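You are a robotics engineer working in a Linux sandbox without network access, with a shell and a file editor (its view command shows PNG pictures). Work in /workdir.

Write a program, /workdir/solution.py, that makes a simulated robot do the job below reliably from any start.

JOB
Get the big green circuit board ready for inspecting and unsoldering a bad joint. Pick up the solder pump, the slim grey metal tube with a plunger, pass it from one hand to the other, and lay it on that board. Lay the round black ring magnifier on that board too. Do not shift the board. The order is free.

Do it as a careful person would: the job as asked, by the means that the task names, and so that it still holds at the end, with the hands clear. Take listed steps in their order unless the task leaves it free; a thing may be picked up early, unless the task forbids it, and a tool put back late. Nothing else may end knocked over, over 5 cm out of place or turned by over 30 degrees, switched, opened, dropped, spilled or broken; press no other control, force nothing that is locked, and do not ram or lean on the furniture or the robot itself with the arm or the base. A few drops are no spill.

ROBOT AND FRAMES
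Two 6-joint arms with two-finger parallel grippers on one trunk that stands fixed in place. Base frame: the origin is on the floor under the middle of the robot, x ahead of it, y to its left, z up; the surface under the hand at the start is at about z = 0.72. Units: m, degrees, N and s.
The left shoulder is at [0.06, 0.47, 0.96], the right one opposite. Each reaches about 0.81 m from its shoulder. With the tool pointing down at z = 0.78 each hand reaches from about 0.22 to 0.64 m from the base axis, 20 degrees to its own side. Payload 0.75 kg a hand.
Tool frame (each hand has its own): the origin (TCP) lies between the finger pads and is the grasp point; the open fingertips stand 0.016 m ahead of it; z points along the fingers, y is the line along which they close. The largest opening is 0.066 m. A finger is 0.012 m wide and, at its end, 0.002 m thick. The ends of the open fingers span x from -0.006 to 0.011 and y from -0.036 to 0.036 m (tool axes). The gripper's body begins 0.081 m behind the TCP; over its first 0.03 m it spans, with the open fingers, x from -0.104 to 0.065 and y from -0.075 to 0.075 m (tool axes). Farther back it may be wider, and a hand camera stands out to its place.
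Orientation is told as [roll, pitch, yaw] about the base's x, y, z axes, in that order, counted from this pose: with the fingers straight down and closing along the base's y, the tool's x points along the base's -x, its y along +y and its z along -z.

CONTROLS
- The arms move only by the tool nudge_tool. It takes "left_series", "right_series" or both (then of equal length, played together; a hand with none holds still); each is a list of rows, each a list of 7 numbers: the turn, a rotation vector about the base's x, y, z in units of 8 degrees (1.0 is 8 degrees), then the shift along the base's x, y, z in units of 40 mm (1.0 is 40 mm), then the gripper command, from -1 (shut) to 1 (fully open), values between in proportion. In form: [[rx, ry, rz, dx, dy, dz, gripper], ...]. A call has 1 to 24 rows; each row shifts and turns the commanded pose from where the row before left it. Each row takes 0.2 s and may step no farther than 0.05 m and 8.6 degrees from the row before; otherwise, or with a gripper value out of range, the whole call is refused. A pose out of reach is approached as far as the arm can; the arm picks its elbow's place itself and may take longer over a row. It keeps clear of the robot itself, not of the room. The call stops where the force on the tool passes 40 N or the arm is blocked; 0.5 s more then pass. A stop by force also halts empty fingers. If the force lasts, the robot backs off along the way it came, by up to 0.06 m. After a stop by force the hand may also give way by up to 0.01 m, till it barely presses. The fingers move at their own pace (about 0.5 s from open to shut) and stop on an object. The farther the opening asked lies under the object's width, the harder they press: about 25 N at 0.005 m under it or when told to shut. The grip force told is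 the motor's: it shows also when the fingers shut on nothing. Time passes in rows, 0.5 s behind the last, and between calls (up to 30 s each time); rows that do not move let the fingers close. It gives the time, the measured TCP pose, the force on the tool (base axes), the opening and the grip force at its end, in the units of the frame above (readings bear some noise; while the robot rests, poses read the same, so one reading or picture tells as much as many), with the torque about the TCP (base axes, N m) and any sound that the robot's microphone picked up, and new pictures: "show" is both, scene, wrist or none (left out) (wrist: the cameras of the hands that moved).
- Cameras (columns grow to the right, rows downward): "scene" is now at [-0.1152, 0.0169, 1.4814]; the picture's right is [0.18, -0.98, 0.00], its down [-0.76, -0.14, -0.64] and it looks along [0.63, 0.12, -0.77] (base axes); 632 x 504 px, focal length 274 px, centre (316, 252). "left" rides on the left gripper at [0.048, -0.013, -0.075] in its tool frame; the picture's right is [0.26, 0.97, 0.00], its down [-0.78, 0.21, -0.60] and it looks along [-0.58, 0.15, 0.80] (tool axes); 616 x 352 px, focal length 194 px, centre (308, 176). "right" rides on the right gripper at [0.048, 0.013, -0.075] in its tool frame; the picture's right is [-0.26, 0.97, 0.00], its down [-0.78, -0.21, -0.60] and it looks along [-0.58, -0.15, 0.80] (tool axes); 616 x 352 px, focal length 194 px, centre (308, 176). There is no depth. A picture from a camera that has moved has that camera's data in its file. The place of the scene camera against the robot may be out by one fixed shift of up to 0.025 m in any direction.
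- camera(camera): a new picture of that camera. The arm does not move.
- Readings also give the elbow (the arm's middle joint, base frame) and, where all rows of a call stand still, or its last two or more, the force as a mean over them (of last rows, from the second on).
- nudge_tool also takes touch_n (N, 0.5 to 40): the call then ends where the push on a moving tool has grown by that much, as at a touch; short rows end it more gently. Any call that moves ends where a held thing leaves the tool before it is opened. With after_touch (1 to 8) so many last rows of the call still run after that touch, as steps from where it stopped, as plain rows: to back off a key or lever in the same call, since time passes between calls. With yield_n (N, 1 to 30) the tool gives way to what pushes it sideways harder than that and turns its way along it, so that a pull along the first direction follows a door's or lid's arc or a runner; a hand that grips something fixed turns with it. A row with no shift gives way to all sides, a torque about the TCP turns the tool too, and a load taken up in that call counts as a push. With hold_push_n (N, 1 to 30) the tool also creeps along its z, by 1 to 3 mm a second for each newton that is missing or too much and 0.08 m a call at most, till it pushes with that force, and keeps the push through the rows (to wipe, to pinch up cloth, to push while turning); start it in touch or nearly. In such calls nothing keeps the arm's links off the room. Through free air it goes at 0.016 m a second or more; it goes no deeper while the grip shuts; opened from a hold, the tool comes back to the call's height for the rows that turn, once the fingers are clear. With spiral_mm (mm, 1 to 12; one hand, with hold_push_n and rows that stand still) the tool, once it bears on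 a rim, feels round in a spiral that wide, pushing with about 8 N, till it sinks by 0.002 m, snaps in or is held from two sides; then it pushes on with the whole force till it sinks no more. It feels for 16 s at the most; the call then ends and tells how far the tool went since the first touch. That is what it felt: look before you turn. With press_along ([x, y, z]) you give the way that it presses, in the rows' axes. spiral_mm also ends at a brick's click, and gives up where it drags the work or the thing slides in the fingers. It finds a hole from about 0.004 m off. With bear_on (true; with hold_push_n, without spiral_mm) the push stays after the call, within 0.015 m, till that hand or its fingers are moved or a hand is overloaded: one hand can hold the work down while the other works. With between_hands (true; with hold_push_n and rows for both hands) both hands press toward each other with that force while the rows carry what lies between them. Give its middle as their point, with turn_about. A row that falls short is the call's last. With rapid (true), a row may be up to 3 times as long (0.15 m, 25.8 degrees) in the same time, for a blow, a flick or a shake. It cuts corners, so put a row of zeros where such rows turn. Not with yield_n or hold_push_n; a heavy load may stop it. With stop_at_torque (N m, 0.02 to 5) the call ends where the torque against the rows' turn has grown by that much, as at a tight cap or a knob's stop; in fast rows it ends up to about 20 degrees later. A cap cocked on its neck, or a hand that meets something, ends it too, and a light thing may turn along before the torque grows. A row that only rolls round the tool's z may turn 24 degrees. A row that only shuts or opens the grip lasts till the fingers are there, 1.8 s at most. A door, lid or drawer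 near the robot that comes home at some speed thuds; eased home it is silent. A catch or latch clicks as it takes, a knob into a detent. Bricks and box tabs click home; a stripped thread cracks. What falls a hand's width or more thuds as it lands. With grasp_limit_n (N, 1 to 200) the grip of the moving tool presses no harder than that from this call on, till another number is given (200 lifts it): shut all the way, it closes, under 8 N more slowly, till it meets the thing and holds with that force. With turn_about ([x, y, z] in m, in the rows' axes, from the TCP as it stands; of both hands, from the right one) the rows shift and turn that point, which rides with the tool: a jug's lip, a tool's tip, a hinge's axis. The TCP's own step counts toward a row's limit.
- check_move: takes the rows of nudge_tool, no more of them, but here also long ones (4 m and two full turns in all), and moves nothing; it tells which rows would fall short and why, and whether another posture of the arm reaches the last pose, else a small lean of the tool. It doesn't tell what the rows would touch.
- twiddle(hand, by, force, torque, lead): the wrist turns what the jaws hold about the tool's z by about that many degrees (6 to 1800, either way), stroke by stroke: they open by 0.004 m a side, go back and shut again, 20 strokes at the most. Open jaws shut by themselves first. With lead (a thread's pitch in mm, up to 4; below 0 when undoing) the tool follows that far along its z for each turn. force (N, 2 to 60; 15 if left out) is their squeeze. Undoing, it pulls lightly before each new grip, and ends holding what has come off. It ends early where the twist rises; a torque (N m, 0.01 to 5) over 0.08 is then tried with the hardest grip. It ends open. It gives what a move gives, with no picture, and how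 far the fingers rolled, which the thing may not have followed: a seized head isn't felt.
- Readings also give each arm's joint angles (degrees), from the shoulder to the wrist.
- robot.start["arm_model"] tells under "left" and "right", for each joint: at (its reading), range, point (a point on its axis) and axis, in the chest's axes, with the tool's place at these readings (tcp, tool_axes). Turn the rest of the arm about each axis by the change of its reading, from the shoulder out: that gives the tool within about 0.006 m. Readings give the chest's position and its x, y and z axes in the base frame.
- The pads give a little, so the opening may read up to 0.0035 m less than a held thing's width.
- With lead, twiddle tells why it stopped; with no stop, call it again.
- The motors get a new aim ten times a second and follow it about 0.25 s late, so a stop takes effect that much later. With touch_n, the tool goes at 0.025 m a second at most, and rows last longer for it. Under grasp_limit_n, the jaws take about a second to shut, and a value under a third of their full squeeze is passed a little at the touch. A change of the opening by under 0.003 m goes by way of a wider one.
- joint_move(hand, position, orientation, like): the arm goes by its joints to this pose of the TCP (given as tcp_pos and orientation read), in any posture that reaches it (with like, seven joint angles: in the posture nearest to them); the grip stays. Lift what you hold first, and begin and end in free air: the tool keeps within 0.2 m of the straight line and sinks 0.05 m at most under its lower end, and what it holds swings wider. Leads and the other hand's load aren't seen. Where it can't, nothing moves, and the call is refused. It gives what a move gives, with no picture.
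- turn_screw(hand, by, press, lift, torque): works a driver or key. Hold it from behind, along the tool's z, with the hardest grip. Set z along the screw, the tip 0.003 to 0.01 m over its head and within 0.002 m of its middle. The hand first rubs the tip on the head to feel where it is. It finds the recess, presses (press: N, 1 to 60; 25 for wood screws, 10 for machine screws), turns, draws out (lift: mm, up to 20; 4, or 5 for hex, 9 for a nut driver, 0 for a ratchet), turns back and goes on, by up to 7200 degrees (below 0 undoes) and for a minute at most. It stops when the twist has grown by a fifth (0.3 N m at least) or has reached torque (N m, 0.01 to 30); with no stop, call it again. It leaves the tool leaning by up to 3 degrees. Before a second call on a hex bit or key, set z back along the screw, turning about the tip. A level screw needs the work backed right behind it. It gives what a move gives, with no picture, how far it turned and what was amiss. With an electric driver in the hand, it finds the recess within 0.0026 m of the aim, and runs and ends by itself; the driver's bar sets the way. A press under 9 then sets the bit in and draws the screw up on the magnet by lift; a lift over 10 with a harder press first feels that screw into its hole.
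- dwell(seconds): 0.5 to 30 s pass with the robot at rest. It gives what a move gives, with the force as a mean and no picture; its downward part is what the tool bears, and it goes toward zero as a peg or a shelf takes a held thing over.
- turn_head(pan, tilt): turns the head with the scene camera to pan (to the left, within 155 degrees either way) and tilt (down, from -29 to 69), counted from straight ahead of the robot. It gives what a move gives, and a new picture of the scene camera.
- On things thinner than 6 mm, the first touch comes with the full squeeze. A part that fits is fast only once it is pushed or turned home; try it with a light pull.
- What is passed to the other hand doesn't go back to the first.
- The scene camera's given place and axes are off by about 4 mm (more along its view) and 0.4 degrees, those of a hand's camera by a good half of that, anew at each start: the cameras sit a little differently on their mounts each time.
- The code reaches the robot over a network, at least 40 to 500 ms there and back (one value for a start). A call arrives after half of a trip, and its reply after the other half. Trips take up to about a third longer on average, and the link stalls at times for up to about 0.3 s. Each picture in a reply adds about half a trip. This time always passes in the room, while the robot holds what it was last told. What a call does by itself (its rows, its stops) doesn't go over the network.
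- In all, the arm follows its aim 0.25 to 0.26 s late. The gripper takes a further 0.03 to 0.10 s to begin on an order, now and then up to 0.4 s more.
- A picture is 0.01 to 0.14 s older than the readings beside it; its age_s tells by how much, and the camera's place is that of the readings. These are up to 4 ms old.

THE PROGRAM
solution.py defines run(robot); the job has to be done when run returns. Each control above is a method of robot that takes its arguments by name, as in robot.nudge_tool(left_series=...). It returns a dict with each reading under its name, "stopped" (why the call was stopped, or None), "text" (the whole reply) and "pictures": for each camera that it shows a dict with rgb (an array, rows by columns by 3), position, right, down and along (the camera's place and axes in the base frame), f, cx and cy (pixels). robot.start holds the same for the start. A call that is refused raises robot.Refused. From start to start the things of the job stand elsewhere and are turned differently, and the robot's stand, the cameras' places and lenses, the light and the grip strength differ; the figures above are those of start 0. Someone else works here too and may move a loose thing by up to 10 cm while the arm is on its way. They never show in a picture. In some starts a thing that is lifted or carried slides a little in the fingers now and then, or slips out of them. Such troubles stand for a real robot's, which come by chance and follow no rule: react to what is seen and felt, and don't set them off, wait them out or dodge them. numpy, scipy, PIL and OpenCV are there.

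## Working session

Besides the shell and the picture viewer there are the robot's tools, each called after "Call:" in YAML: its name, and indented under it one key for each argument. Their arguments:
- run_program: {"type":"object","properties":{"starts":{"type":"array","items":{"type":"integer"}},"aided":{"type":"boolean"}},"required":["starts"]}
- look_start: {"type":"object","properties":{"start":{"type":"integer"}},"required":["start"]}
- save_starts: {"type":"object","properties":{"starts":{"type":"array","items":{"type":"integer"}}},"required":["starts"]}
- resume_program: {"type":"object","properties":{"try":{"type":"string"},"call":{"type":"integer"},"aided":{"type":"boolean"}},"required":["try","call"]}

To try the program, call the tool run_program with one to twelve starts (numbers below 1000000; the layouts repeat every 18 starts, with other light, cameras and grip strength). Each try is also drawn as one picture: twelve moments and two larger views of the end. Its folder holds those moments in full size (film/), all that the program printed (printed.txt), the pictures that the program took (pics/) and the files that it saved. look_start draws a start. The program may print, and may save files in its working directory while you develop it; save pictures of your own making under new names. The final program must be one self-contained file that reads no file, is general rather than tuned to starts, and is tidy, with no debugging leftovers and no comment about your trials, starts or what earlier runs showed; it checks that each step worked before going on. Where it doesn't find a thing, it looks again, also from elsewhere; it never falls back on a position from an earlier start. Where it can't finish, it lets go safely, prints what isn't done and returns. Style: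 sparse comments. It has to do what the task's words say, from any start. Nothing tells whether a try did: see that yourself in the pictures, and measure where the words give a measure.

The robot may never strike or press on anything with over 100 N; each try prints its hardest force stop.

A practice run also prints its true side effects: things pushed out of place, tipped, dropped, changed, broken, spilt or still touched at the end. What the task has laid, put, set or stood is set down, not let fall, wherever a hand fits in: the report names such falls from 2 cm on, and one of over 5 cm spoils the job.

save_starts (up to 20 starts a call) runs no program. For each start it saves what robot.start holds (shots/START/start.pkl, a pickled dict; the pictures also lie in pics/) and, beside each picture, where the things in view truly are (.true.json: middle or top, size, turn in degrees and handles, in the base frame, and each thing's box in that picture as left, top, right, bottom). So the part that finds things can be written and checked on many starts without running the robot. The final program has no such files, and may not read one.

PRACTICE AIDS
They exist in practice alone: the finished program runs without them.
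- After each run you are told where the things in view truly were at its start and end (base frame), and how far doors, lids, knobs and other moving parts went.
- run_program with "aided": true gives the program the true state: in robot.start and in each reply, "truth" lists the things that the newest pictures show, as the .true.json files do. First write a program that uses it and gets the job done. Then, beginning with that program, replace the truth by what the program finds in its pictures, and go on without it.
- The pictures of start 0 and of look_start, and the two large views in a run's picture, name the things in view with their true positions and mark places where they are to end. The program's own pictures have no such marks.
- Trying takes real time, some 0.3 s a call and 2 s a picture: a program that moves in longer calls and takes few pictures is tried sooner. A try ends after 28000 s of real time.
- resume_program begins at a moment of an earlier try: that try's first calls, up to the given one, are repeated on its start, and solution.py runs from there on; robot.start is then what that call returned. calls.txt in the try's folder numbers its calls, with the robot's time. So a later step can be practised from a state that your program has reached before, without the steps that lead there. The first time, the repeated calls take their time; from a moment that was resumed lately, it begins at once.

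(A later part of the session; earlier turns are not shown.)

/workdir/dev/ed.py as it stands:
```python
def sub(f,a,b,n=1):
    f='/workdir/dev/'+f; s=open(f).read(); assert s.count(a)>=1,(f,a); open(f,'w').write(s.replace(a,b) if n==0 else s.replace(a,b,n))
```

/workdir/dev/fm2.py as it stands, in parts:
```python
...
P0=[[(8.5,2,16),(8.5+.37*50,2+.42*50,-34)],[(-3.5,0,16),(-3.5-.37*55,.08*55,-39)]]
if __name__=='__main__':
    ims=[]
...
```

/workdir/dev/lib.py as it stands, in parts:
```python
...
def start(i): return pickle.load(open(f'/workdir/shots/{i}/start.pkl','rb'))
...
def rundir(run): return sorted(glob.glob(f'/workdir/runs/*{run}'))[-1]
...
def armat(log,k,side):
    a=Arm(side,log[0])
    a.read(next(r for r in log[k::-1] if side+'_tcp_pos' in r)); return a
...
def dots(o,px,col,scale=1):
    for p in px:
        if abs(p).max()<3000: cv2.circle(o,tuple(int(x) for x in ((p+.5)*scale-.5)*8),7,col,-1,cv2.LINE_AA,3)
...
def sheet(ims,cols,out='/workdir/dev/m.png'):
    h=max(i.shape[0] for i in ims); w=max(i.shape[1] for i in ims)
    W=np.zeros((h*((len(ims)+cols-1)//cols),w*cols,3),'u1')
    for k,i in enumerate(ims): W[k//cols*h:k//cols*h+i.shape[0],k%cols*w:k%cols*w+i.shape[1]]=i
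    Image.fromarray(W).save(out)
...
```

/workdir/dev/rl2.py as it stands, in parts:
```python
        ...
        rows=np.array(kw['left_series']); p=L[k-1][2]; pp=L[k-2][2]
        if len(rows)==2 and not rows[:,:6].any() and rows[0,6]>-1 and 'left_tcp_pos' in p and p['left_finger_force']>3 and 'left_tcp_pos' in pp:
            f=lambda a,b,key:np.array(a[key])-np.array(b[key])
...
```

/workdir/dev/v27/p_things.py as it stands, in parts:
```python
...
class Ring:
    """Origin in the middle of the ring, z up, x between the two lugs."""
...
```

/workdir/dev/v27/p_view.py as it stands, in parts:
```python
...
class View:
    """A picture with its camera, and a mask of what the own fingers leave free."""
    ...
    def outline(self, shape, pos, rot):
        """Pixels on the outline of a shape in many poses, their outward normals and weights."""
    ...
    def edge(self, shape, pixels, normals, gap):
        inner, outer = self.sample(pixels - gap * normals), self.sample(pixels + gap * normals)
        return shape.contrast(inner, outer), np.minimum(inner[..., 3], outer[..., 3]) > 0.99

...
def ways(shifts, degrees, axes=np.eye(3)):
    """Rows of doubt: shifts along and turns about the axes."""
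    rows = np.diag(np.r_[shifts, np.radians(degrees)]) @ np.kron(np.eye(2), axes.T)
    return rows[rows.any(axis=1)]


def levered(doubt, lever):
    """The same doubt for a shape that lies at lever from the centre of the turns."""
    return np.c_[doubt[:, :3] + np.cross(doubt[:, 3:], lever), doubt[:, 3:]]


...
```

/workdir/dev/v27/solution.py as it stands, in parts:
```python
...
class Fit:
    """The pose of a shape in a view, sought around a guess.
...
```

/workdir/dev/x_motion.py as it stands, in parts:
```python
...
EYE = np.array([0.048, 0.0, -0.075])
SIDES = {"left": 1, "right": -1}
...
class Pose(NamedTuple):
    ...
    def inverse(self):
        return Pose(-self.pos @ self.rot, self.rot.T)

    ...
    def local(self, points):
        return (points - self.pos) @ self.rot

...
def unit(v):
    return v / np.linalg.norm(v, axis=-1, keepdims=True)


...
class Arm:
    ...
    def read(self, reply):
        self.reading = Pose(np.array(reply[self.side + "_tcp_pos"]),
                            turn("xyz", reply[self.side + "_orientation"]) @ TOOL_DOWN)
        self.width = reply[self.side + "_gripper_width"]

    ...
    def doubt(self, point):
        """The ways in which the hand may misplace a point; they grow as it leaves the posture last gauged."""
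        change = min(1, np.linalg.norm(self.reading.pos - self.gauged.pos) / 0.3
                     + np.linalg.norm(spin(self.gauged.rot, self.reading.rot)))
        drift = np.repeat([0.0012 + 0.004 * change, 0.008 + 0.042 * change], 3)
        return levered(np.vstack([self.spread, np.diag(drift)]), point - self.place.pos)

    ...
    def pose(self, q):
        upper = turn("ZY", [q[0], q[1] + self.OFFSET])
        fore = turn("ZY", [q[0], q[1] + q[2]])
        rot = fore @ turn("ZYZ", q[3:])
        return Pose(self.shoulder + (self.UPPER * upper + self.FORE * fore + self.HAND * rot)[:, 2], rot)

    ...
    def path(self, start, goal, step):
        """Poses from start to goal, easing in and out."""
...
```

View /workdir/dev/m.png

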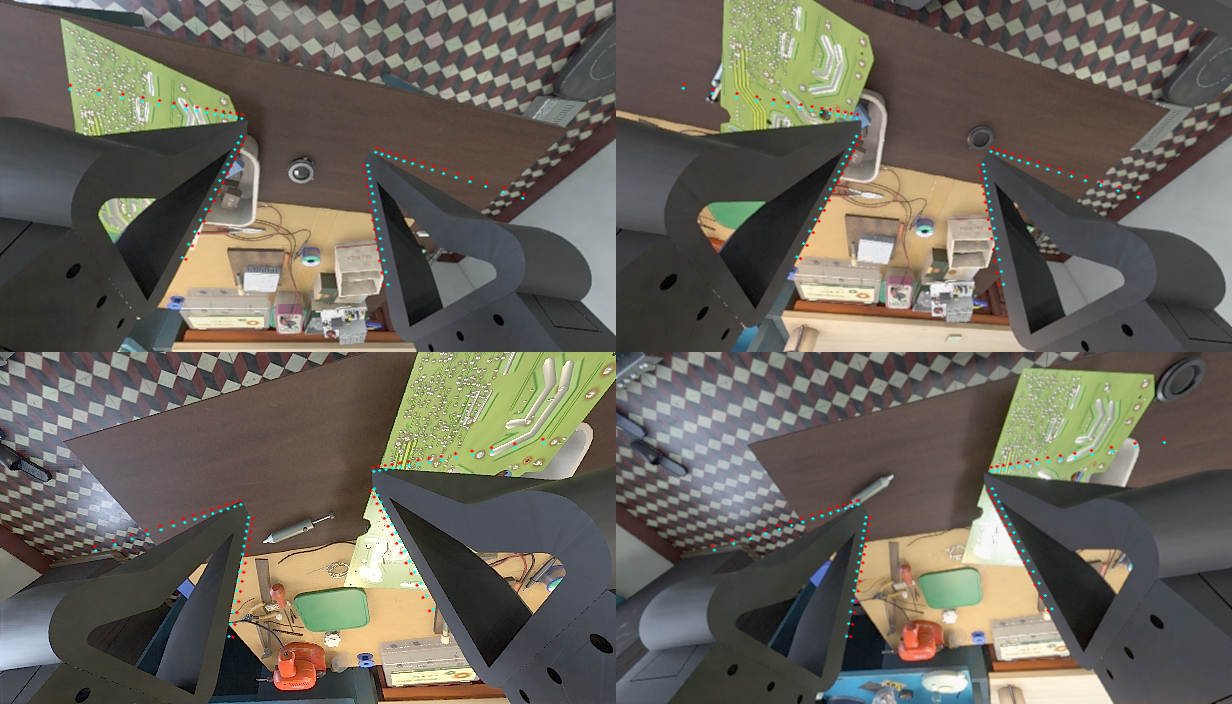

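```bash
cd /workdir/dev; cat > fm3.py <<'E'
from lib import *
from scipy.optimize import least_squares
s=start(0); p=s['pictures']['left']; a=Arm('left',s); v=View(p); cam=a.reading.inverse()@v.camera
def plane(px,side):
    r=np.c_[(np.array(px)-v.centre)/v.focal,np.ones(2)]@cam.rot.T; n=unit(np.cross(*r)); c=cam.pos
    n=n*[1,side,1]; c=c*[1,side,1]-[0,0.033,0]; return n,n@c
for name,A,B in (('upper',[(245,121),(110,134)],[(374,153),(460,205)]),('lower',[(243,145),(152,300)],[(364,175),(392,325)])):
    (n1,d1),(n2,d2)=plane(A,-1),plane(B,1)
    for z in (0.016,-0.01,-0.034):
        xy=np.linalg.solve([n1[:2],n2[:2]],[d1-n1[2]*z,d2-n2[2]*z]); print(name,z,np.round(xy*1000,1))
    print('angle',np.degrees(np.arccos(abs(n1@n2))))
E
python fm3.py
```

```text
upper 0.016 [ 7.2 -4.1]
upper -0.01 [ 8.2 19.3]
upper -0.034 [ 9.1 40.9]
angle 5.001646191572205
lower 0.016 [-1.4 -2.1]
lower -0.01 [-16.2   3.9]
lower -0.034 [-29.9   9.4]
angle 13.905254829466475
```

```bash
cd /workdir/dev; cat >> fm3.py <<'E'
for px,side in (([(245,121),(110,134)],-1),([(374,153),(460,205)],1)):
    n,d=plane(px,side)
    for z in (0.016,-0.01,-0.034):
        x=0.0085+0.37*(0.016-z); y=0.002+0.42*(0.016-z); yi=0.08*(0.016-z)
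        print(side,z,'given x',np.round([x*1000,(d-n[0]*x-n[2]*z)/n[1]*1000],1),'given outer y',np.round([(d-n[1]*y-n[2]*z)/n[0]*1000,y*1000],1),'given inner y',np.round([(d-n[1]*yi-n[2]*z)/n[0]*1000,yi*1000],1))
E
python fm3.py | tail -6; python - <<'E'
from lib import *
L=pickle.load(open(rundir('034_start104')+'/log.pkl','rb'))
ims=[];seen=[]
for k,(n,kw,r) in enumerate(L):
    p=(r.get('pictures') or {}).get('left')
    if p and 'left_gripper_width' in r: seen.append((k,r['left_gripper_width']))
print(seen)
for k in (1,20,30,36):
    ims.append((255*(L[k][2]['pictures']['left']['rgb']/255.)**0.55).astype('u1'))
sheet(ims,2)
E
```

```text
-1 0.016 given x [ 8.5 -7.6] given outer y [4.9 2. ] given inner y [5.7 0. ]
-1 -0.01 given x [18.1 -7.3] given outer y [10.6 12.9] given inner y [14.6  2.1]
-1 -0.034 given x [27.  -7.1] given outer y [15.8 23. ] given inner y [22.9  4. ]
1 0.016 given x [ 8.5 -8.5] given outer y [5.4 2. ] given inner y [6. 0.]
1 -0.01 given x [ 18.1 -14.5] given outer y [10.1 12.9] given inner y [13.2  2.1]
1 -0.034 given x [ 27. -20.] given outer y [14.4 23. ] given inner y [19.9  4. ]
[(0, 0.0659), (1, 0.0659), (19, 0.0497), (20, 0.0497), (21, 0.0497), (29, 0.0196), (30, 0.0196), (31, 0.0196), (32, 0.0196), (33, 0.0196), (36, 0.0659), (39, 0.0659), (40, 0.0659), (41, 0.0659), (42, 0.0659), (50, 0.0519), (51, 0.0519), (52, 0.0519), (53, 0.0519), (56, 0.0658)]
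```

View /workdir/dev/m.png

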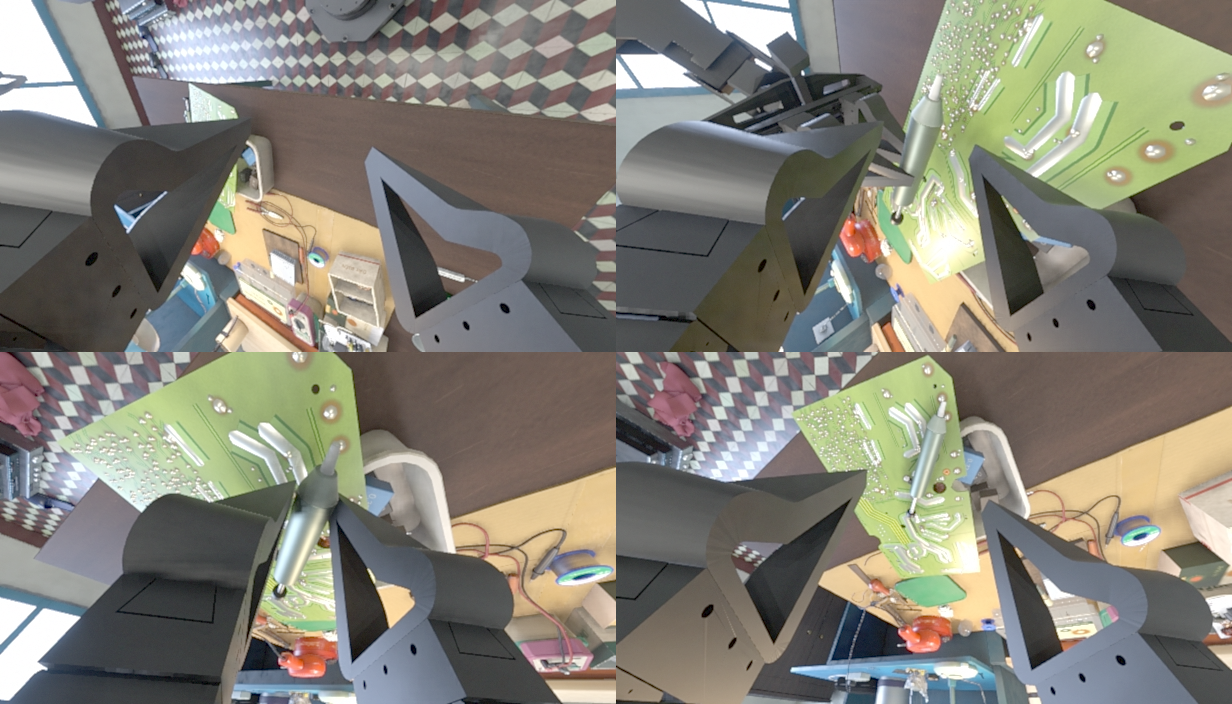

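```bash
cd /workdir/dev; cat > fm4.py <<'E'
from lib import *
from scipy.optimize import least_squares
from multiprocessing import Pool
def lines(P,w,n=14):
    pts,tan=[],[]
    for side in (1,-1):
        for j,(a,b) in enumerate(P):
            a=(np.array(a)/1000+[0,w/2,0])*[1,side,1]; b=(np.array(b)/1000+[0,w/2,0])*[1,side,1]
            pts.append(np.linspace(a,b,n)); tan.append(np.tile(-unit(b-a)*side*(1 if j==0 else -1),(n,1)))
    return np.vstack(pts),np.vstack(tan)
class Jaws:
    HALO=CORE=FACE=np.zeros((2,3)); PLAIN=0.01
    def __init__(s,P,w): s.p,s.t=lines(P,w)
    def contour(s,eye): return s.p,s.t,np.ones((len(eye),len(s.p)))
    contrast=staticmethod(Ring.contrast)
    @staticmethod
    def tinted(l,g,y): return l>-1
def pics():
    out=[]
    for d in sorted(glob.glob('/workdir/runs/0[23][0-4]_*'))[-45:]:
        if not os.path.exists(d+'/log.pkl'): continue
        L=pickle.load(open(d+'/log.pkl','rb'))
        for side in SIDES:
            got={}
            for k,(n,kw,r) in enumerate(L):
                p=(r.get('pictures') or {}).get(side)
                if p and side+'_gripper_width' in r and r[side+'_finger_force']<2:
                    a=armat([e[2] for e in L],k,side); key=round(a.width*100)
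                    got[key]=got.get(key,0)+1
                    if got[key]<=(4 if key==7 else 2): out.append((d.split('/')[-1],side,k,p,a.reading,a.width))
    return out
def one(args):
    (run,side,k,p,reading,w),P=args
    v=View(p); shape=Jaws(P,w)
    f=Fit(v,shape,reading,levered(ways([0.0022]*3,[0.25]*3,reading.rot),-reading.rot@EYE))
    px,n,_=v.outline(shape,f.pose.pos[None],f.pose.rot[None]); px,n=px[0],n[0]
    steps=np.arange(-5,5.1,0.25)
    c,seen=v.edge(shape,px+steps[:,None,None]*n,n,1)
    pk=(c*np.exp(-0.5*(steps[:,None]/4)**2)).argmax(0); h=c[pk,np.arange(len(px))]*seen.all(0)
    return dict(run=run,side=side,k=k,w=w,score=f.score,rel=tuple(reading.inverse()@f.pose),cam=tuple(reading.inverse()@v.camera),e=px+steps[pk][:,None]*n,h=h,px=px,sd=np.sqrt(((f.doubt[:,:3]@reading.rot)**2).sum(0)))
if __name__=='__main__':
    if not os.path.exists('fpics.pkl'): pickle.dump([(a,b,c,d,tuple(e),f) for a,b,c,d,e,f in pics()],open('fpics.pkl','wb'))
    D=[(a,b,c,d,Pose(*e),f) for a,b,c,d,e,f in pickle.load(open('fpics.pkl','rb'))]
    P=pickle.load(open('fP.pkl','rb')) if os.path.exists('fP.pkl') else [[(5.2,2.5,15),(14.5,22,-32)],[(-3.5,0,11),(-28,6,-40)]]
    t=time.time()
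    with Pool(2) as pool: R=pool.map(one,[(d,P) for d in D])
    pickle.dump(R,open('fR.pkl','wb')); print(len(R),'pictures',time.time()-t)
    print('score',np.percentile([r['score'] for r in R],[0,5,50,95]))
    G={}
    for r in R: G.setdefault((r['run'],r['side']),[]).append(r['rel'][0]*1000)
    M=np.array([np.median(g,0) for g in G.values()]); E=np.vstack([np.array(g)-np.median(g,0) for g in G.values()])
    print('between: mean',M.mean(0),'sd',M.std(0),' within: sd',E.std(0),'p95',np.percentile(abs(E),95,axis=0),'max',abs(E).max(0))
    print('104',np.round(G[('034_start104','left')],1))
E
OMP_NUM_THREADS=1 python fm4.py
```

```text
373 pictures 21.964190244674683
score [0.581  0.7134 0.803  0.8551]
between: mean [3.3295 0.0714 0.7364] sd [1.6589 1.6052 0.5176]  within: sd [0.3165 0.3295 0.4904] p95 [0.6097 0.6989 1.0897] max [1.6313 1.3449 1.534 ]
104 [[2.4 2.2 1.3]
 [2.9 2.1 1.1]
 [2.2 2.2 1.9]
 [2.6 2.  1.7]
 [2.4 2.5 1.8]
 [2.2 2.1 1.5]]
```

```bash
cd /workdir/dev; cat > fm5.py <<'E'
from fm4 import *
from scipy.sparse import lil_matrix
R=pickle.load(open('fR.pkl','rb'))
print('posterior sd',np.median([r['sd'] for r in R],0)*1000)
P=np.array(pickle.load(open('fP.pkl','rb')) if os.path.exists('fP.pkl') else [[(5.2,2.5,15),(14.5,22,-32)],[(-3.5,0,11),(-28,6,-40)]],float)
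keys=sorted({(r['run'][4:],r['side']) for r in R}); idx={k:i for i,k in enumerate(keys)}
def model(x):
    Q=P.copy(); Q[...,:2]+=x[:8].reshape(2,2,2); return Q
def res(x):
    Q=model(x); out=[]
    for r in R:
        m=x[9+6*idx[(r['run'][4:],r['side'])]:][:6]
        cam=Pose(*r['cam']); cam=Pose(cam.pos+m[:3]/1000,Rot.from_rotvec(np.radians(m[3:])).as_matrix()@cam.rot)
        p,t=lines(Q,r['w']); pr=lambda p:(lambda l:l[:,:2]/l[:,2:]*194.3+[307.5,175.5])(cam.local(p))
        px=pr(p); al=unit(pr(p+1e-4*t)-px); n=al[:,::-1]*[-1,1]
        d=((r['e']-px)*n).sum(1); w=r['h']**2/(r['h']**2+1)
        out.append(w*np.sign(d)*np.sqrt(np.log1p((d/0.6)**2))*0.6/0.5)
    M=x[9:].reshape(-1,6)
    return np.r_[np.concatenate(out),(M/[2.2,2.2,2.2,.25,.25,.25]).ravel(),M.mean(0)*20]
n=9+6*len(keys); x=np.zeros(n)
for k,i in idx.items(): x[9+6*i:][:3]=-np.median([r['rel'][0] for r in R if (r['run'][4:],r['side'])==k],0)*1000
S=lil_matrix((len(R)*56+6*len(keys)+6,n),dtype=int)
for j,r in enumerate(R):
    S[j*56:j*56+56,:9]=1; i=idx[(r['run'][4:],r['side'])]; S[j*56:j*56+56,9+6*i:15+6*i]=1
for i in range(6*len(keys)): S[len(R)*56+i,9+i]=1
def J(x):
    f0=res(x); A=np.zeros((len(f0),n))
    for c in range(8):
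        y=x.copy(); y[c]+=1e-3; A[:,c]=(res(y)-f0)/1e-3
    Sd=S.toarray()>0
    for c in range(6):
        y=x.copy(); y[9+c::6]+=1e-3; d=(res(y)-f0)/1e-3
        A[:,9+c::6]=Sd[:,9+c::6]*d[:,None]; A[-6+c,9+c::6]=20/len(keys)
    return A,f0
for it in range(12):
    A,f=J(x); x-=np.linalg.solve(A.T@A+1e-6*np.eye(n),A.T@f)*(0.7 if it<10 else 0.4)
print('rms',np.sqrt((f[:len(R)*56]**2).mean())*0.5); print(model(x))
M=x[9:].reshape(-1,6); print('mean',M.mean(0),'sd',M.std(0)); print(np.corrcoef(M[:,:3].T)); print('104',M[idx[('start104','left')]])
C=np.linalg.inv(A.T@A+1e-6*np.eye(n)); print('post sd',np.median(np.sqrt(np.diag(C)[9:]).reshape(-1,6),0))
pickle.dump(model(x).tolist(),open('fP.pkl','wb'))
E
python fm5.py; OMP_NUM_THREADS=1 python fm4.py; python fm5.py
```

```text
posterior sd [0.2835 0.2168 1.3022]
rms 0.49460221317545583
[[[  8.1971   4.0476  15.    ]
  [ 17.5976  24.6414 -32.    ]]

 [[ -1.6771   0.1313  11.    ]
  [-21.6377   5.7    -40.    ]]]
mean [ 0.105  -0.0481  0.0162  0.0183  0.0473  0.0259] sd [1.9849 1.6403 1.9284 0.1938 0.1415 0.2108]
[[ 1.      0.2364 -0.4454]
 [ 0.2364  1.      0.01  ]
 [-0.4454  0.01    1.    ]]
104 [ 2.1801 -2.0749 -3.7255 -0.1724 -0.1192  0.2582]
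post sd [0.1096 0.184  0.1732 0.1021 0.0862 0.0647]
373 pictures 21.905152082443237
score [0.6713 0.7785 0.8591 0.8932]
between: mean [-0.0538  0.0594 -0.3108] sd [1.8753 1.6007 1.2244]  within: sd [0.3643 0.3561 0.5101] p95 [0.6691 0.7615 0.8036] max [2.3787 2.1266 3.7731]
104 [[-1.8  2.   2.1]
 [-1.6  1.7  1.9]
 [-1.3  2.   1.1]
 [-1.2  1.9  1.5]
 [-1.6  2.   2.1]
 [-2.   1.8  2.5]]
posterior sd [0.2553 0.1624 1.2369]
rms 0.49066863651090525
[[[  8.1931   4.0167  15.    ]
  [ 17.5311  24.956  -32.    ]]

 [[ -1.8519   0.1615  11.    ]
  [-21.1496   5.61   -40.    ]]]
mean [ 0.1125 -0.0445  0.0172  0.02    0.0478  0.0276] sd [2.0155 1.6195 2.0379 0.1958 0.1514 0.2191]
[[ 1.      0.243  -0.4712]
 [ 0.243   1.      0.0073]
 [-0.4712  0.0073  1.    ]]
104 [ 2.3155 -2.0168 -3.8978 -0.1812 -0.1481  0.2819]
post sd [0.1069 0.1813 0.1702 0.1032 0.0859 0.0641]
```

```bash
cd /workdir/dev; python - <<'E'
import pickle
P=pickle.load(open('fP.pkl','rb')); P.append([[27,10,-42],[27,27,-42]]); pickle.dump(P,open('fP.pkl','wb'))
from ed import sub
sub('fm4.py','(1 if j==0 else -1)','(1 if j!=1 else -1)')
s=open('fm5.py').read()
s=s.replace('Q[...,:2]+=x[:8].reshape(2,2,2); return Q','Q[:2,:,:2]+=x[:8].reshape(2,2,2); Q[2,:,0]+=x[8:10]; Q[2,:,2]+=x[10]; return Q')
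s=s.replace('56','84').replace('9+','11+').replace('x[9:]','x[11:]').replace('[9:]','[11:]').replace(',:9]',',:11]').replace('15+6','17+6').replace('range(8)','range(11)')
open('fm5.py','w').write(s)
E
cat > fm6.py <<'E'
from fm4 import *
R=pickle.load(open('fR.pkl','rb')); D=pickle.load(open('fpics.pkl','rb'))
ims=[]
for j in map(int,sys.argv[1:]):
    r=R[j]; o=(255*(D[j][3]['rgb']/255.)**0.6).astype('u1'); dots(o,r['px'],(255,0,0)); cv2.putText(o,'%s %s %d %.2f %s'%(r['run'],r['side'],r['k'],r['score'],np.round(r['rel'][0]*1000,1)),(3,14),0,0.5,(255,255,0)); ims.append(o)
sheet(ims,2)
E
OMP_NUM_THREADS=1 python fm4.py | head -3; python fm6.py 1 6 100 105
```

```text
373 pictures 32.13420224189758
score [0.4517 0.5403 0.6604 0.7789]
between: mean [-0.1996 -0.1432 -2.5027] sd [1.7647 1.5584 1.2114]  within: sd [0.8526 0.7561 1.8532] p95 [1.965  1.944  4.2377] max [3.702  3.0458 6.9133]
```

View /workdir/dev/m.png

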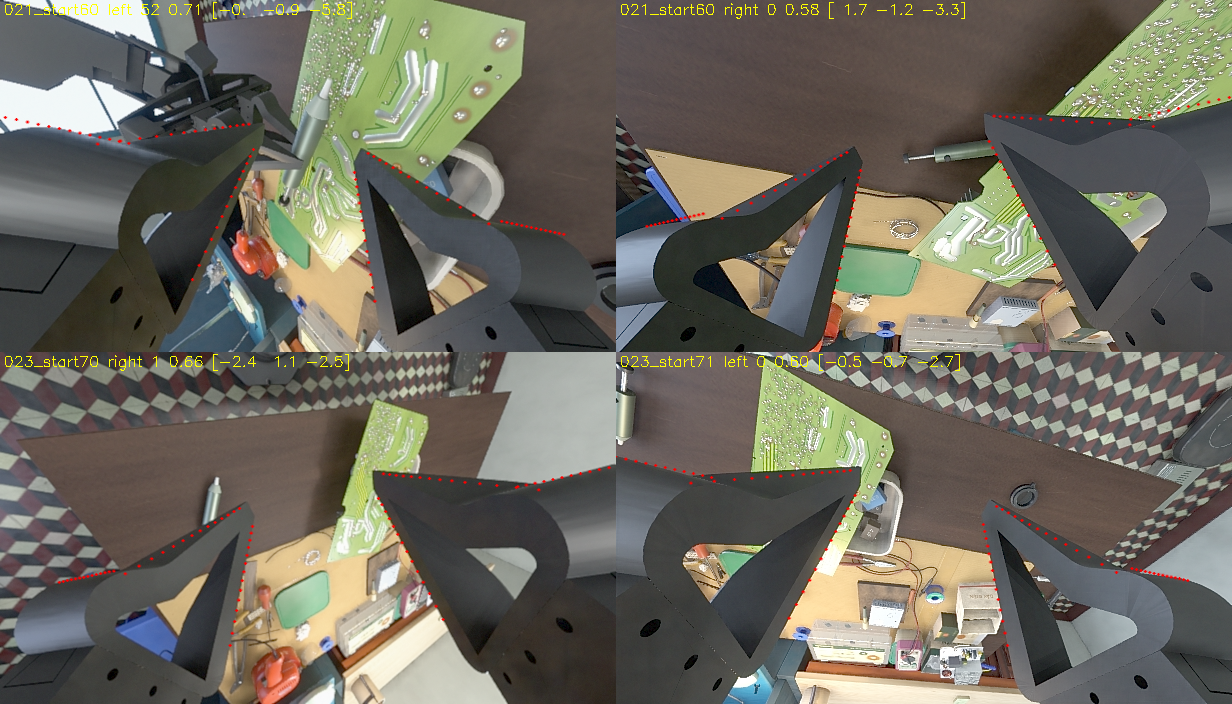

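```bash
cd /workdir/dev; python - <<'E'
import pickle,numpy as np
P=np.array(pickle.load(open('fP.pkl','rb')))
P[0,1]=P[0,0]+(P[0,1]-P[0,0])*(39/47); P[1,1]=P[1,0]+(P[1,1]-P[1,0])*(58/51)
P[2]=[[25.8,11,-42],[25.8,22,-42]]; pickle.dump(P.tolist(),open('fP.pkl','wb'))
E
for i in 1 2 3; do OMP_NUM_THREADS=1 python fm4.py | sed -n 2,3p; python fm5.py | grep -v '^$' ; done; OMP_NUM_THREADS=1 python fm4.py; python fm6.py 1 6 100 105
```

```text
score [0.4127 0.6065 0.7417 0.8311]
between: mean [-0.0318  0.0468 -2.5966] sd [1.6323 1.5893 1.5148]  within: sd [0.6558 0.4906 1.3952] p95 [1.5259 1.0948 3.203 ] max [2.3317 2.3603 8.0976]
posterior sd [0.2    0.1206 0.5575]
rms 0.592851760258596
[[[  8.3847   4.1405  15.    ]
  [ 16.5125  20.1925 -24.    ]]
 [[ -2.7348   0.7184  11.    ]
  [-23.7695   6.43   -47.    ]]
 [[ 22.8375  11.     -40.7063]
  [ 23.3247  22.     -40.7063]]]
mean [ 0.2872 -0.0844  0.1081  0.0129  0.0891  0.0078] sd [1.9957 1.6096 2.1561 0.2242 0.2285 0.2018]
[[ 1.      0.2364 -0.4747]
 [ 0.2364  1.      0.0052]
 [-0.4747  0.0052  1.    ]]
104 [ 2.254  -2.0365 -4.0451 -0.061   0.0233  0.2168]
post sd [0.0983 0.1582 0.0858 0.0832 0.0656 0.0581]
score [0.6266 0.7204 0.8141 0.8579]
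between: mean [-0.2417  0.0719 -0.7261] sd [1.9923 1.6303 2.3395]  within: sd [0.3462 0.3345 0.723 ] p95 [0.7009 0.699  1.1132] max [2.0176 2.6563 5.7615]
posterior sd [0.1358 0.1164 0.4027]
rms 0.570082345503231
[[[  8.5861   3.4975  15.    ]
  [ 16.6438  19.7804 -24.    ]]
 [[ -2.7281   0.6524  11.    ]
  [-23.4796   6.2589 -47.    ]]
 [[ 21.3822  11.     -39.077 ]
  [ 21.7535  22.     -39.077 ]]]
mean [ 0.2344 -0.0729  0.0953  0.0257  0.0819  0.0086] sd [2.0091 1.6266 2.4494 0.2338 0.2481 0.1841]
[[ 1.      0.2448 -0.4622]
 [ 0.2448  1.     -0.0129]
 [-0.4622 -0.0129  1.    ]]
104 [ 2.2217 -2.0573 -4.4086 -0.0459  0.1144  0.1851]
post sd [0.1015 0.1616 0.087  0.0843 0.0672 0.0587]
score [0.5531 0.7041 0.7965 0.8439]
between: mean [-0.2679  0.0548 -0.4062] sd [1.9608 1.6344 2.3594]  within: sd [0.3511 0.3247 0.78  ] p95 [0.6849 0.7244 1.3888] max [2.0006 1.1349 5.9311]
posterior sd [0.1354 0.1218 0.4192]
rms 0.5744602274538446
[[[  8.4857   3.7069  15.    ]
  [ 16.5497  19.9575 -24.    ]]
 [[ -2.5512   0.5515  11.    ]
  [-23.5438   6.2632 -47.    ]]
 [[ 21.8017  11.     -40.0291]
  [ 22.5286  22.     -40.0291]]]
mean [ 0.2048 -0.0773  0.0941  0.0136  0.0756  0.0104] sd [2.0007 1.6509 2.3739 0.211  0.2584 0.1874]
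[[ 1.      0.2398 -0.483 ]
 [ 0.2398  1.      0.0038]
 [-0.483   0.0038  1.    ]]
104 [ 2.2468 -2.0431 -4.2869 -0.0586  0.0519  0.1984]
post sd [0.1    0.1597 0.0862 0.0839 0.0666 0.0591]
373 pictures 32.645251512527466
score [0.6069 0.7237 0.8049 0.8527]
between: mean [-0.2552  0.0665 -0.3069] sd [1.9818 1.6395 2.3704]  within: sd [0.34   0.3275 0.5941] p95 [0.7028 0.6835 0.954 ] max [1.957  1.7326 5.2175]
104 [[-2.3  2.1  4. ]
 [-2.1  1.8  4. ]
 [-1.7  2.3  1.4]
 [-1.9  2.2  4.2]
 [-2.1  2.3  4.1]
 [-2.5  2.   4.4]]
```

View /workdir/dev/m.png

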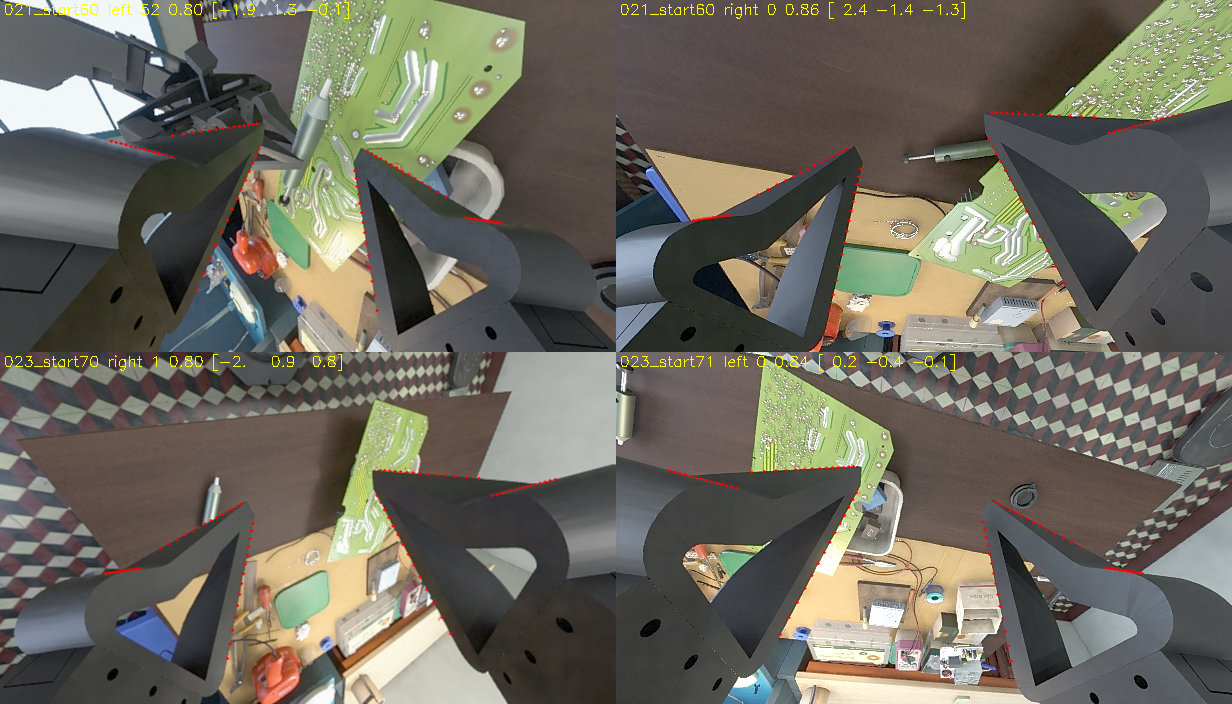

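```bash
cd /workdir/dev; python - <<'E'
import pickle,numpy as np
P=np.array(pickle.load(open('fP.pkl','rb')))
P[2]=P[2,0]+(P[2,1]-P[2,0])*np.array([[6/11],[17/11]]); pickle.dump(P.tolist(),open('fP.pkl','wb'))
from ed import sub
sub('fm4.py','levered(ways([0.0022]*3,[0.25]*3,reading.rot),-reading.rot@EYE)','ways([0.0022,0.0018,0.0028],[0.25]*3,reading.rot)')
s=open('fm5.py').read()
s=s.replace("pickle.dump(model(x).tolist()","pickle.dump({k:M[i] for k,i in idx.items()},open('fM.pkl','wb')); pickle.dump(model(x).tolist()").replace('[2.2,2.2,2.2,.25','[2.2,1.8,2.8,.25')
open('fm5.py','w').write(s)
E
for i in 1 2 3; do OMP_NUM_THREADS=1 python fm4.py | sed -n 2,3p; python fm5.py | grep -v '^$' | sed -n '2,9p;13p' ; done; OMP_NUM_THREADS=1 python fm4.py; cat > fm7.py <<'E'
from fm4 import *
R=pickle.load(open('fR.pkl','rb')); M=pickle.load(open('fM.pkl','rb'))
def tipshift(m,cam):
    c=Pose(*cam); t=Pose(c.pos+m[:3]/1000,Rot.from_rotvec(np.radians(m[3:])).as_matrix()@c.rot); return (c@t.inverse()).pos*1000
for name,sel in (('k0',lambda r:r['k']==0),('k1',lambda r:r['k']==1),('open later',lambda r:r['k']>1 and r['w']>0.06),('other',lambda r:r['w']<0.06)):
    J=[j for j,r in enumerate(R) if sel(r)]
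    E=np.array([R[j]['rel'][0]*1000-tipshift(M[(R[j]['run'][4:],R[j]['side'])],R[j]['cam']) for j in J])
    print(name,len(E),'mean',E.mean(0),'sd',E.std(0),'max',abs(E).max(0),'worst',[(J[i],round(R[J[i]]['score'],2)) for i in np.argsort(-np.linalg.norm(E,axis=1))[:4]])
E
python fm7.py;  python fm6.py 1 6 100 105
```

```text
score [0.669  0.7547 0.84   0.8808]
between: mean [-0.2558  0.0611 -0.3094] sd [1.9882 1.6206 2.51  ]  within: sd [0.3306 0.3076 0.5646] p95 [0.6617 0.7209 0.9361] max [1.9302 1.1429 5.9716]
rms 0.5482397197375194
[[[  8.6265   3.496   15.    ]
  [ 16.7256  19.6282 -24.    ]]
 [[ -2.8276   0.701   11.    ]
  [-23.3858   6.2116 -47.    ]]
 [[ 21.5044  17.     -39.016 ]
  [ 22.0983  28.     -39.016 ]]]
mean [ 0.2432 -0.0694  0.118   0.0189  0.0877  0.016 ] sd [2.013  1.624  2.4732 0.2692 0.2373 0.1975]
104 [ 2.2871 -2.0235 -4.3973 -0.0391  0.1023  0.2168]
score [0.6529 0.7477 0.8375 0.8764]
between: mean [-0.3322  0.0619 -0.2683] sd [1.9698 1.6248 2.5382]  within: sd [0.3427 0.3096 0.6412] p95 [0.664  0.6758 1.0621] max [1.9006 1.1087 6.5783]
rms 0.5583655906841198
[[[  8.6453   3.4646  15.    ]
  [ 16.7446  19.5686 -24.    ]]
 [[ -2.9715   0.7749  11.    ]
  [-23.3915   6.2086 -47.    ]]
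 [[ 20.3959  17.     -37.3134]
  [ 20.6829  28.     -37.3134]]]
mean [ 0.2434 -0.0693  0.1052  0.0286  0.0887  0.011 ] sd [2.0238 1.6353 2.5348 0.2737 0.2544 0.1901]
104 [ 2.2316 -2.0318 -4.4779  0.0133  0.1463  0.1976]
score [0.6335 0.7396 0.8277 0.8679]
between: mean [-0.3091  0.0678 -0.3438] sd [1.9589 1.6258 2.623 ]  within: sd [0.3535 0.3473 0.7363] p95 [0.7036 0.7134 1.3872] max [2.1633 2.922  7.0132]
rms 0.5712265667511636
[[[  8.632    3.4426  15.    ]
  [ 16.6633  19.782  -24.    ]]
 [[ -2.8904   0.7286  11.    ]
  [-23.3959   6.2145 -47.    ]]
 [[ 19.199   17.     -35.0936]
  [ 18.9173  28.     -35.0936]]]
mean [ 0.235  -0.0779  0.0826  0.0299  0.0869  0.0027] sd [2.0453 1.6301 2.5734 0.2549 0.2853 0.1867]
104 [ 2.2307 -1.9633 -4.5512  0.0537  0.1489  0.2004]
373 pictures 34.4133665561676
score [0.5761 0.6817 0.7891 0.837 ]
between: mean [-0.2937  0.0603 -0.347 ] sd [1.9138 1.6239 2.3059]  within: sd [0.3835 0.3791 1.066 ] p95 [0.8594 0.7874 2.4675] max [1.9268 2.8148 5.8191]
104 [[-2.3  2.1  3.8]
 [-2.2  1.9  3.9]
 [-2.1  2.3  3.5]
 [-2.1  2.3  4.6]
 [-2.2  2.4  4.1]
 [-2.5  2.   4.3]]
k0 64 mean [ 0.0094 -0.0699  0.4343] sd [0.3844 0.2564 1.7013] max [1.4035 0.8022 6.5095] worst [(149, np.float64(0.61)), (70, np.float64(0.58)), (195, np.float64(0.58)), (18, np.float64(0.77))]
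k1 64 mean [ 0.1074 -0.0048 -0.5048] sd [0.2217 0.3877 0.999 ] max [0.6025 0.9823 2.7173] worst [(274, np.float64(0.82)), (106, np.float64(0.81)), (263, np.float64(0.77)), (71, np.float64(0.74))]
open later 113 mean [-0.0042  0.0425  0.0814] sd [0.4364 0.3315 1.5745] max [2.3448 1.055  7.7859] worst [(199, np.float64(0.71)), (200, np.float64(0.58)), (254, np.float64(0.77)), (299, np.float64(0.69))]
other 132 mean [-0.026  -0.0358  0.0637] sd [0.5807 0.4735 1.4599] max [2.4615 2.9892 7.9257] worst [(197, np.float64(0.66)), (73, np.float64(0.66)), (198, np.float64(0.68)), (72, np.float64(0.64))]
```

View /workdir/dev/m.png

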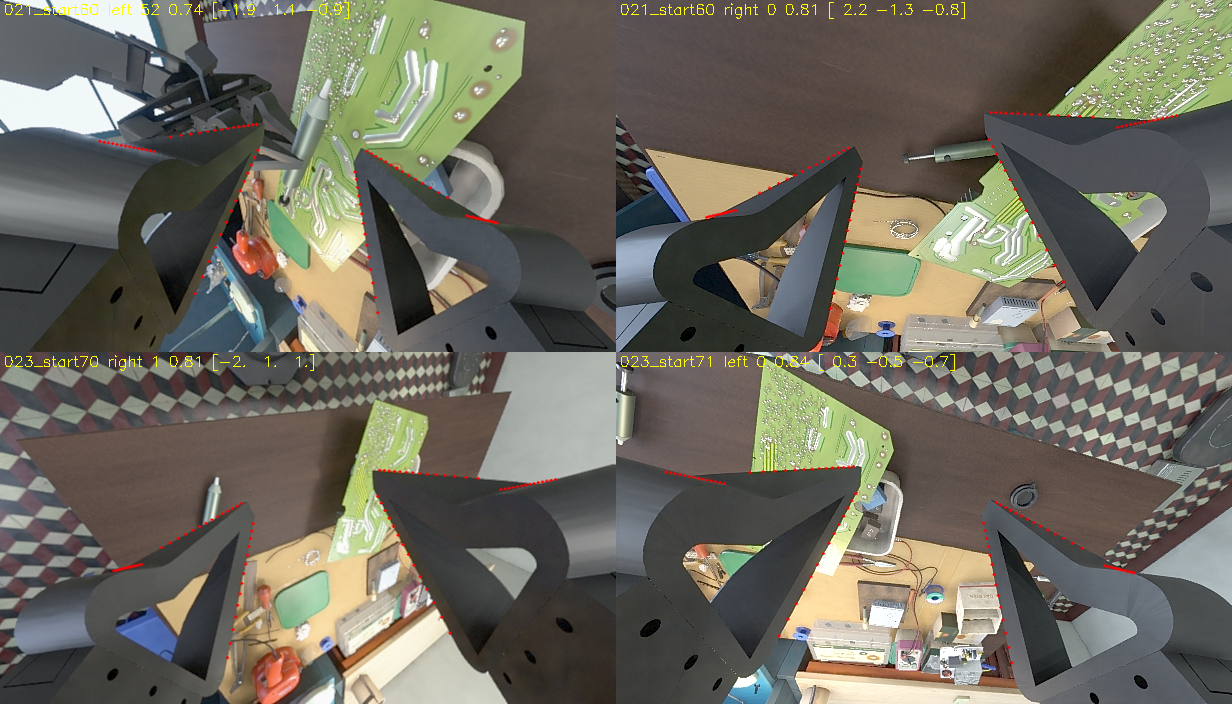

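```bash
cd /workdir/dev; python - <<'E'
import pickle,numpy as np
P=np.array(pickle.load(open('fP.pkl','rb')))
P[2]=[[23.9,16,-42.5],[24.4,27,-42.5]]; pickle.dump(P.tolist(),open('fP.pkl','wb'))
s=open('fm5.py').read()
s=s.replace("Q[2,:,2]+=x[10]","Q[2,:,2]+=0*x[10]")
s+='''
Z=f[:len(R)*84].reshape(len(R),84)
for side in SIDES:
    J=[j for j,r in enumerate(R) if r['side']==side and r['w']>0.06]
    print(side,'median residual'); print(np.round(np.median(Z[J],0).reshape(6,14),1)); print('contrast'); print(np.round(np.median([R[j]['h'] for j in J],0).reshape(6,14),1))
'''
open('fm5.py','w').write(s)
E
for i in 1 2; do OMP_NUM_THREADS=1 python fm4.py | sed -n 2,3p; python fm5.py > o.txt; grep -v '^$' o.txt | sed -n '2,9p;13p' ; done; tail -28 o.txt;  OMP_NUM_THREADS=1 python fm4.py; python fm7.py;  python fm6.py 1 6 100 105
```

```text
score [0.6558 0.76   0.8449 0.8873]
between: mean [-0.4565  0.0613  0.408 ] sd [2.0297 1.6418 2.3958]  within: sd [0.328  0.3148 0.4287] p95 [0.6823 0.6885 0.8048] max [1.8865 1.1687 2.5652]
rms 0.5389806837136533
[[[  8.5127   3.7085  15.    ]
  [ 16.6398  19.7744 -24.    ]]
 [[ -2.491    0.536   11.    ]
  [-23.5076   6.2673 -47.    ]]
 [[ 24.086   16.     -42.5   ]
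  [ 24.8333  27.     -42.5   ]]]
mean [ 0.2586 -0.0734  0.0202  0.0152  0.0708  0.0149] sd [1.9803 1.6167 2.3216 0.2083 0.2029 0.1834]
104 [ 2.301  -2.0889 -4.2992 -0.1406  0.058   0.2333]
score [0.667  0.7656 0.8468 0.8874]
between: mean [-0.3313  0.067  -0.1594] sd [2.0257 1.6296 2.3844]  within: sd [0.305  0.3033 0.3774] p95 [0.6076 0.631  0.7433] max [1.7076 1.2038 2.5195]
rms 0.5323909300073654
[[[  8.529    3.657   15.    ]
  [ 16.6406  19.7396 -24.    ]]
 [[ -2.3996   0.5004  11.    ]
  [-23.5339   6.2841 -47.    ]]
 [[ 24.0493  16.     -42.5   ]
  [ 24.8844  27.     -42.5   ]]]
mean [ 0.2556 -0.0809  0.0287  0.0138  0.0722  0.0117] sd [1.9881 1.6174 2.3321 0.209  0.2092 0.1897]
104 [ 2.3211 -2.0125 -4.3071 -0.1062  0.0413  0.2453]
left median residual
[[-0.5 -0.8 -0.3 -0.4 -0.2  0.1  0.1  0.3  0.2  0.3  0.3  0.3  0.1  0.2]
 [ 0.4  0.6  0.3  0.2  0.  -0.3 -0.5 -0.4 -0.3  0.1  0.1  0.3  0.4  0.3]
 [-0.9 -0.9 -0.7 -0.7 -0.5 -0.4 -0.3 -0.1 -0.3 -0.2 -0.2 -0.1 -0.1 -0.1]
 [-0.1 -0.1 -0.2 -0.  -0.1 -0.3 -0.2 -0.3 -0.2 -0.3 -0.5 -0.5 -0.4 -0.6]
 [ 0.1  0.3  0.2 -0.1  0.   0.1  0.  -0.1  0.   0.1  0.3  0.3  0.2  0.5]
 [ 0.7 -0.1 -0.4 -0.8 -0.6 -0.5 -0.4 -0.3 -0.   0.   0.   0.   0.   0. ]]
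contrast
[[3.4 3.8 3.9 3.9 3.6 3.4 3.2 3.2 3.1 3.1 3.2 3.1 3.2 3.2]
 [3.8 3.8 4.1 4.5 5.2 5.8 5.9 5.7 5.4 4.6 4.3 4.1 4.1 3.9]
 [4.2 4.3 4.4 4.2 4.2 4.2 4.  3.8 3.6 3.8 3.9 3.9 3.9 4.1]
 [4.8 5.3 5.8 5.9 5.5 4.5 4.1 4.3 4.2 3.9 3.9 4.2 4.  4.1]
 [3.9 3.2 3.1 3.1 3.4 3.6 4.4 6.  6.6 7.3 5.8 6.3 7.1 6.2]
 [3.4 3.4 3.4 3.8 3.5 3.3 3.5 3.2 3.  2.2 2.  1.8 1.5 0. ]]
right median residual
[[ 0.1  0.1  0.2 -0.1  0.  -0.2 -0.   0.1 -0.   0.2  0.2  0.   0.2 -0. ]
 [ 0.1  0.1  0.1 -0.1 -0.2 -0.3 -0.2 -0.2 -0.1 -0.3 -0.  -0.  -0.2 -0.1]
 [ 1.5  1.   0.3 -0.2 -0.1  0.  -0.1 -0.1  0.   0.   0.   0.   0.   0. ]
 [ 0.4  0.2  0.3  0.2  0.2  0.2  0.2  0.2  0.2  0.1  0.1  0.2  0.2  0.1]
 [ 0.3  0.5  0.2  0.2 -0.1 -0.2 -0.4 -0.5 -0.3 -0.2  0.1  0.2  0.6  0.6]
 [ 0.4 -0.  -0.1  0.   0.   0.1  0.3  0.2  0.2  0.3  0.4  0.4  0.5  0.3]]
contrast
[[4.2 4.4 5.4 5.1 5.5 4.9 4.8 4.3 3.8 3.7 3.7 3.7 3.8 4. ]
 [5.2 5.  4.8 5.5 5.6 5.8 5.5 5.8 6.5 6.3 6.3 6.1 6.1 6. ]
 [5.2 4.7 4.9 4.9 4.9 5.1 5.1 4.6 4.5 3.7 4.  2.2 1.2 0. ]
 [2.6 2.6 2.7 2.6 2.7 2.7 2.8 2.9 2.9 3.  3.  3.2 3.5 3.7]
 [2.9 2.8 3.2 3.8 5.  7.  8.1 8.5 8.1 8.1 7.5 6.6 4.8 4.7]
 [2.8 2.8 2.8 2.8 2.8 3.  2.9 2.8 2.8 2.9 2.9 2.8 3.  2.8]]
373 pictures 34.02341318130493
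score [0.6698 0.7643 0.8459 0.8867]
between: mean [-0.3271  0.0668 -0.1678] sd [2.0207 1.6169 2.3772]  within: sd [0.3054 0.3012 0.3672] p95 [0.6273 0.6381 0.7664] max [1.7279 1.1961 2.1958]
104 [[-2.4  2.   4. ]
 [-2.1  1.8  4. ]
 [-2.2  2.3  3.9]
 [-2.1  2.1  4.5]
 [-2.1  2.2  4.2]
 [-2.4  2.   3.9]]
k0 64 mean [ 0.0695 -0.0079  0.0491] sd [0.1841 0.1943 0.5161] max [0.5938 0.5228 1.5978] worst [(346, np.float64(0.8)), (279, np.float64(0.83)), (335, np.float64(0.84)), (312, np.float64(0.73))]
k1 64 mean [ 0.0524  0.0176 -0.0563] sd [0.1807 0.309  0.4626] max [0.544  0.9285 2.1444] worst [(285, np.float64(0.77)), (139, np.float64(0.85)), (280, np.float64(0.84)), (0, np.float64(0.82))]
open later 113 mean [ 0.0068  0.0648 -0.0767] sd [0.264  0.3161 0.4783] max [0.6856 0.9152 1.58  ] worst [(17, np.float64(0.81)), (199, np.float64(0.82)), (16, np.float64(0.8)), (15, np.float64(0.85))]
other 132 mean [-0.0621 -0.0383  0.1475] sd [0.4279 0.3251 0.5124] max [1.7045 1.1722 1.9132] worst [(141, np.float64(0.76)), (305, np.float64(0.78)), (92, np.float64(0.74)), (283, np.float64(0.83))]
```

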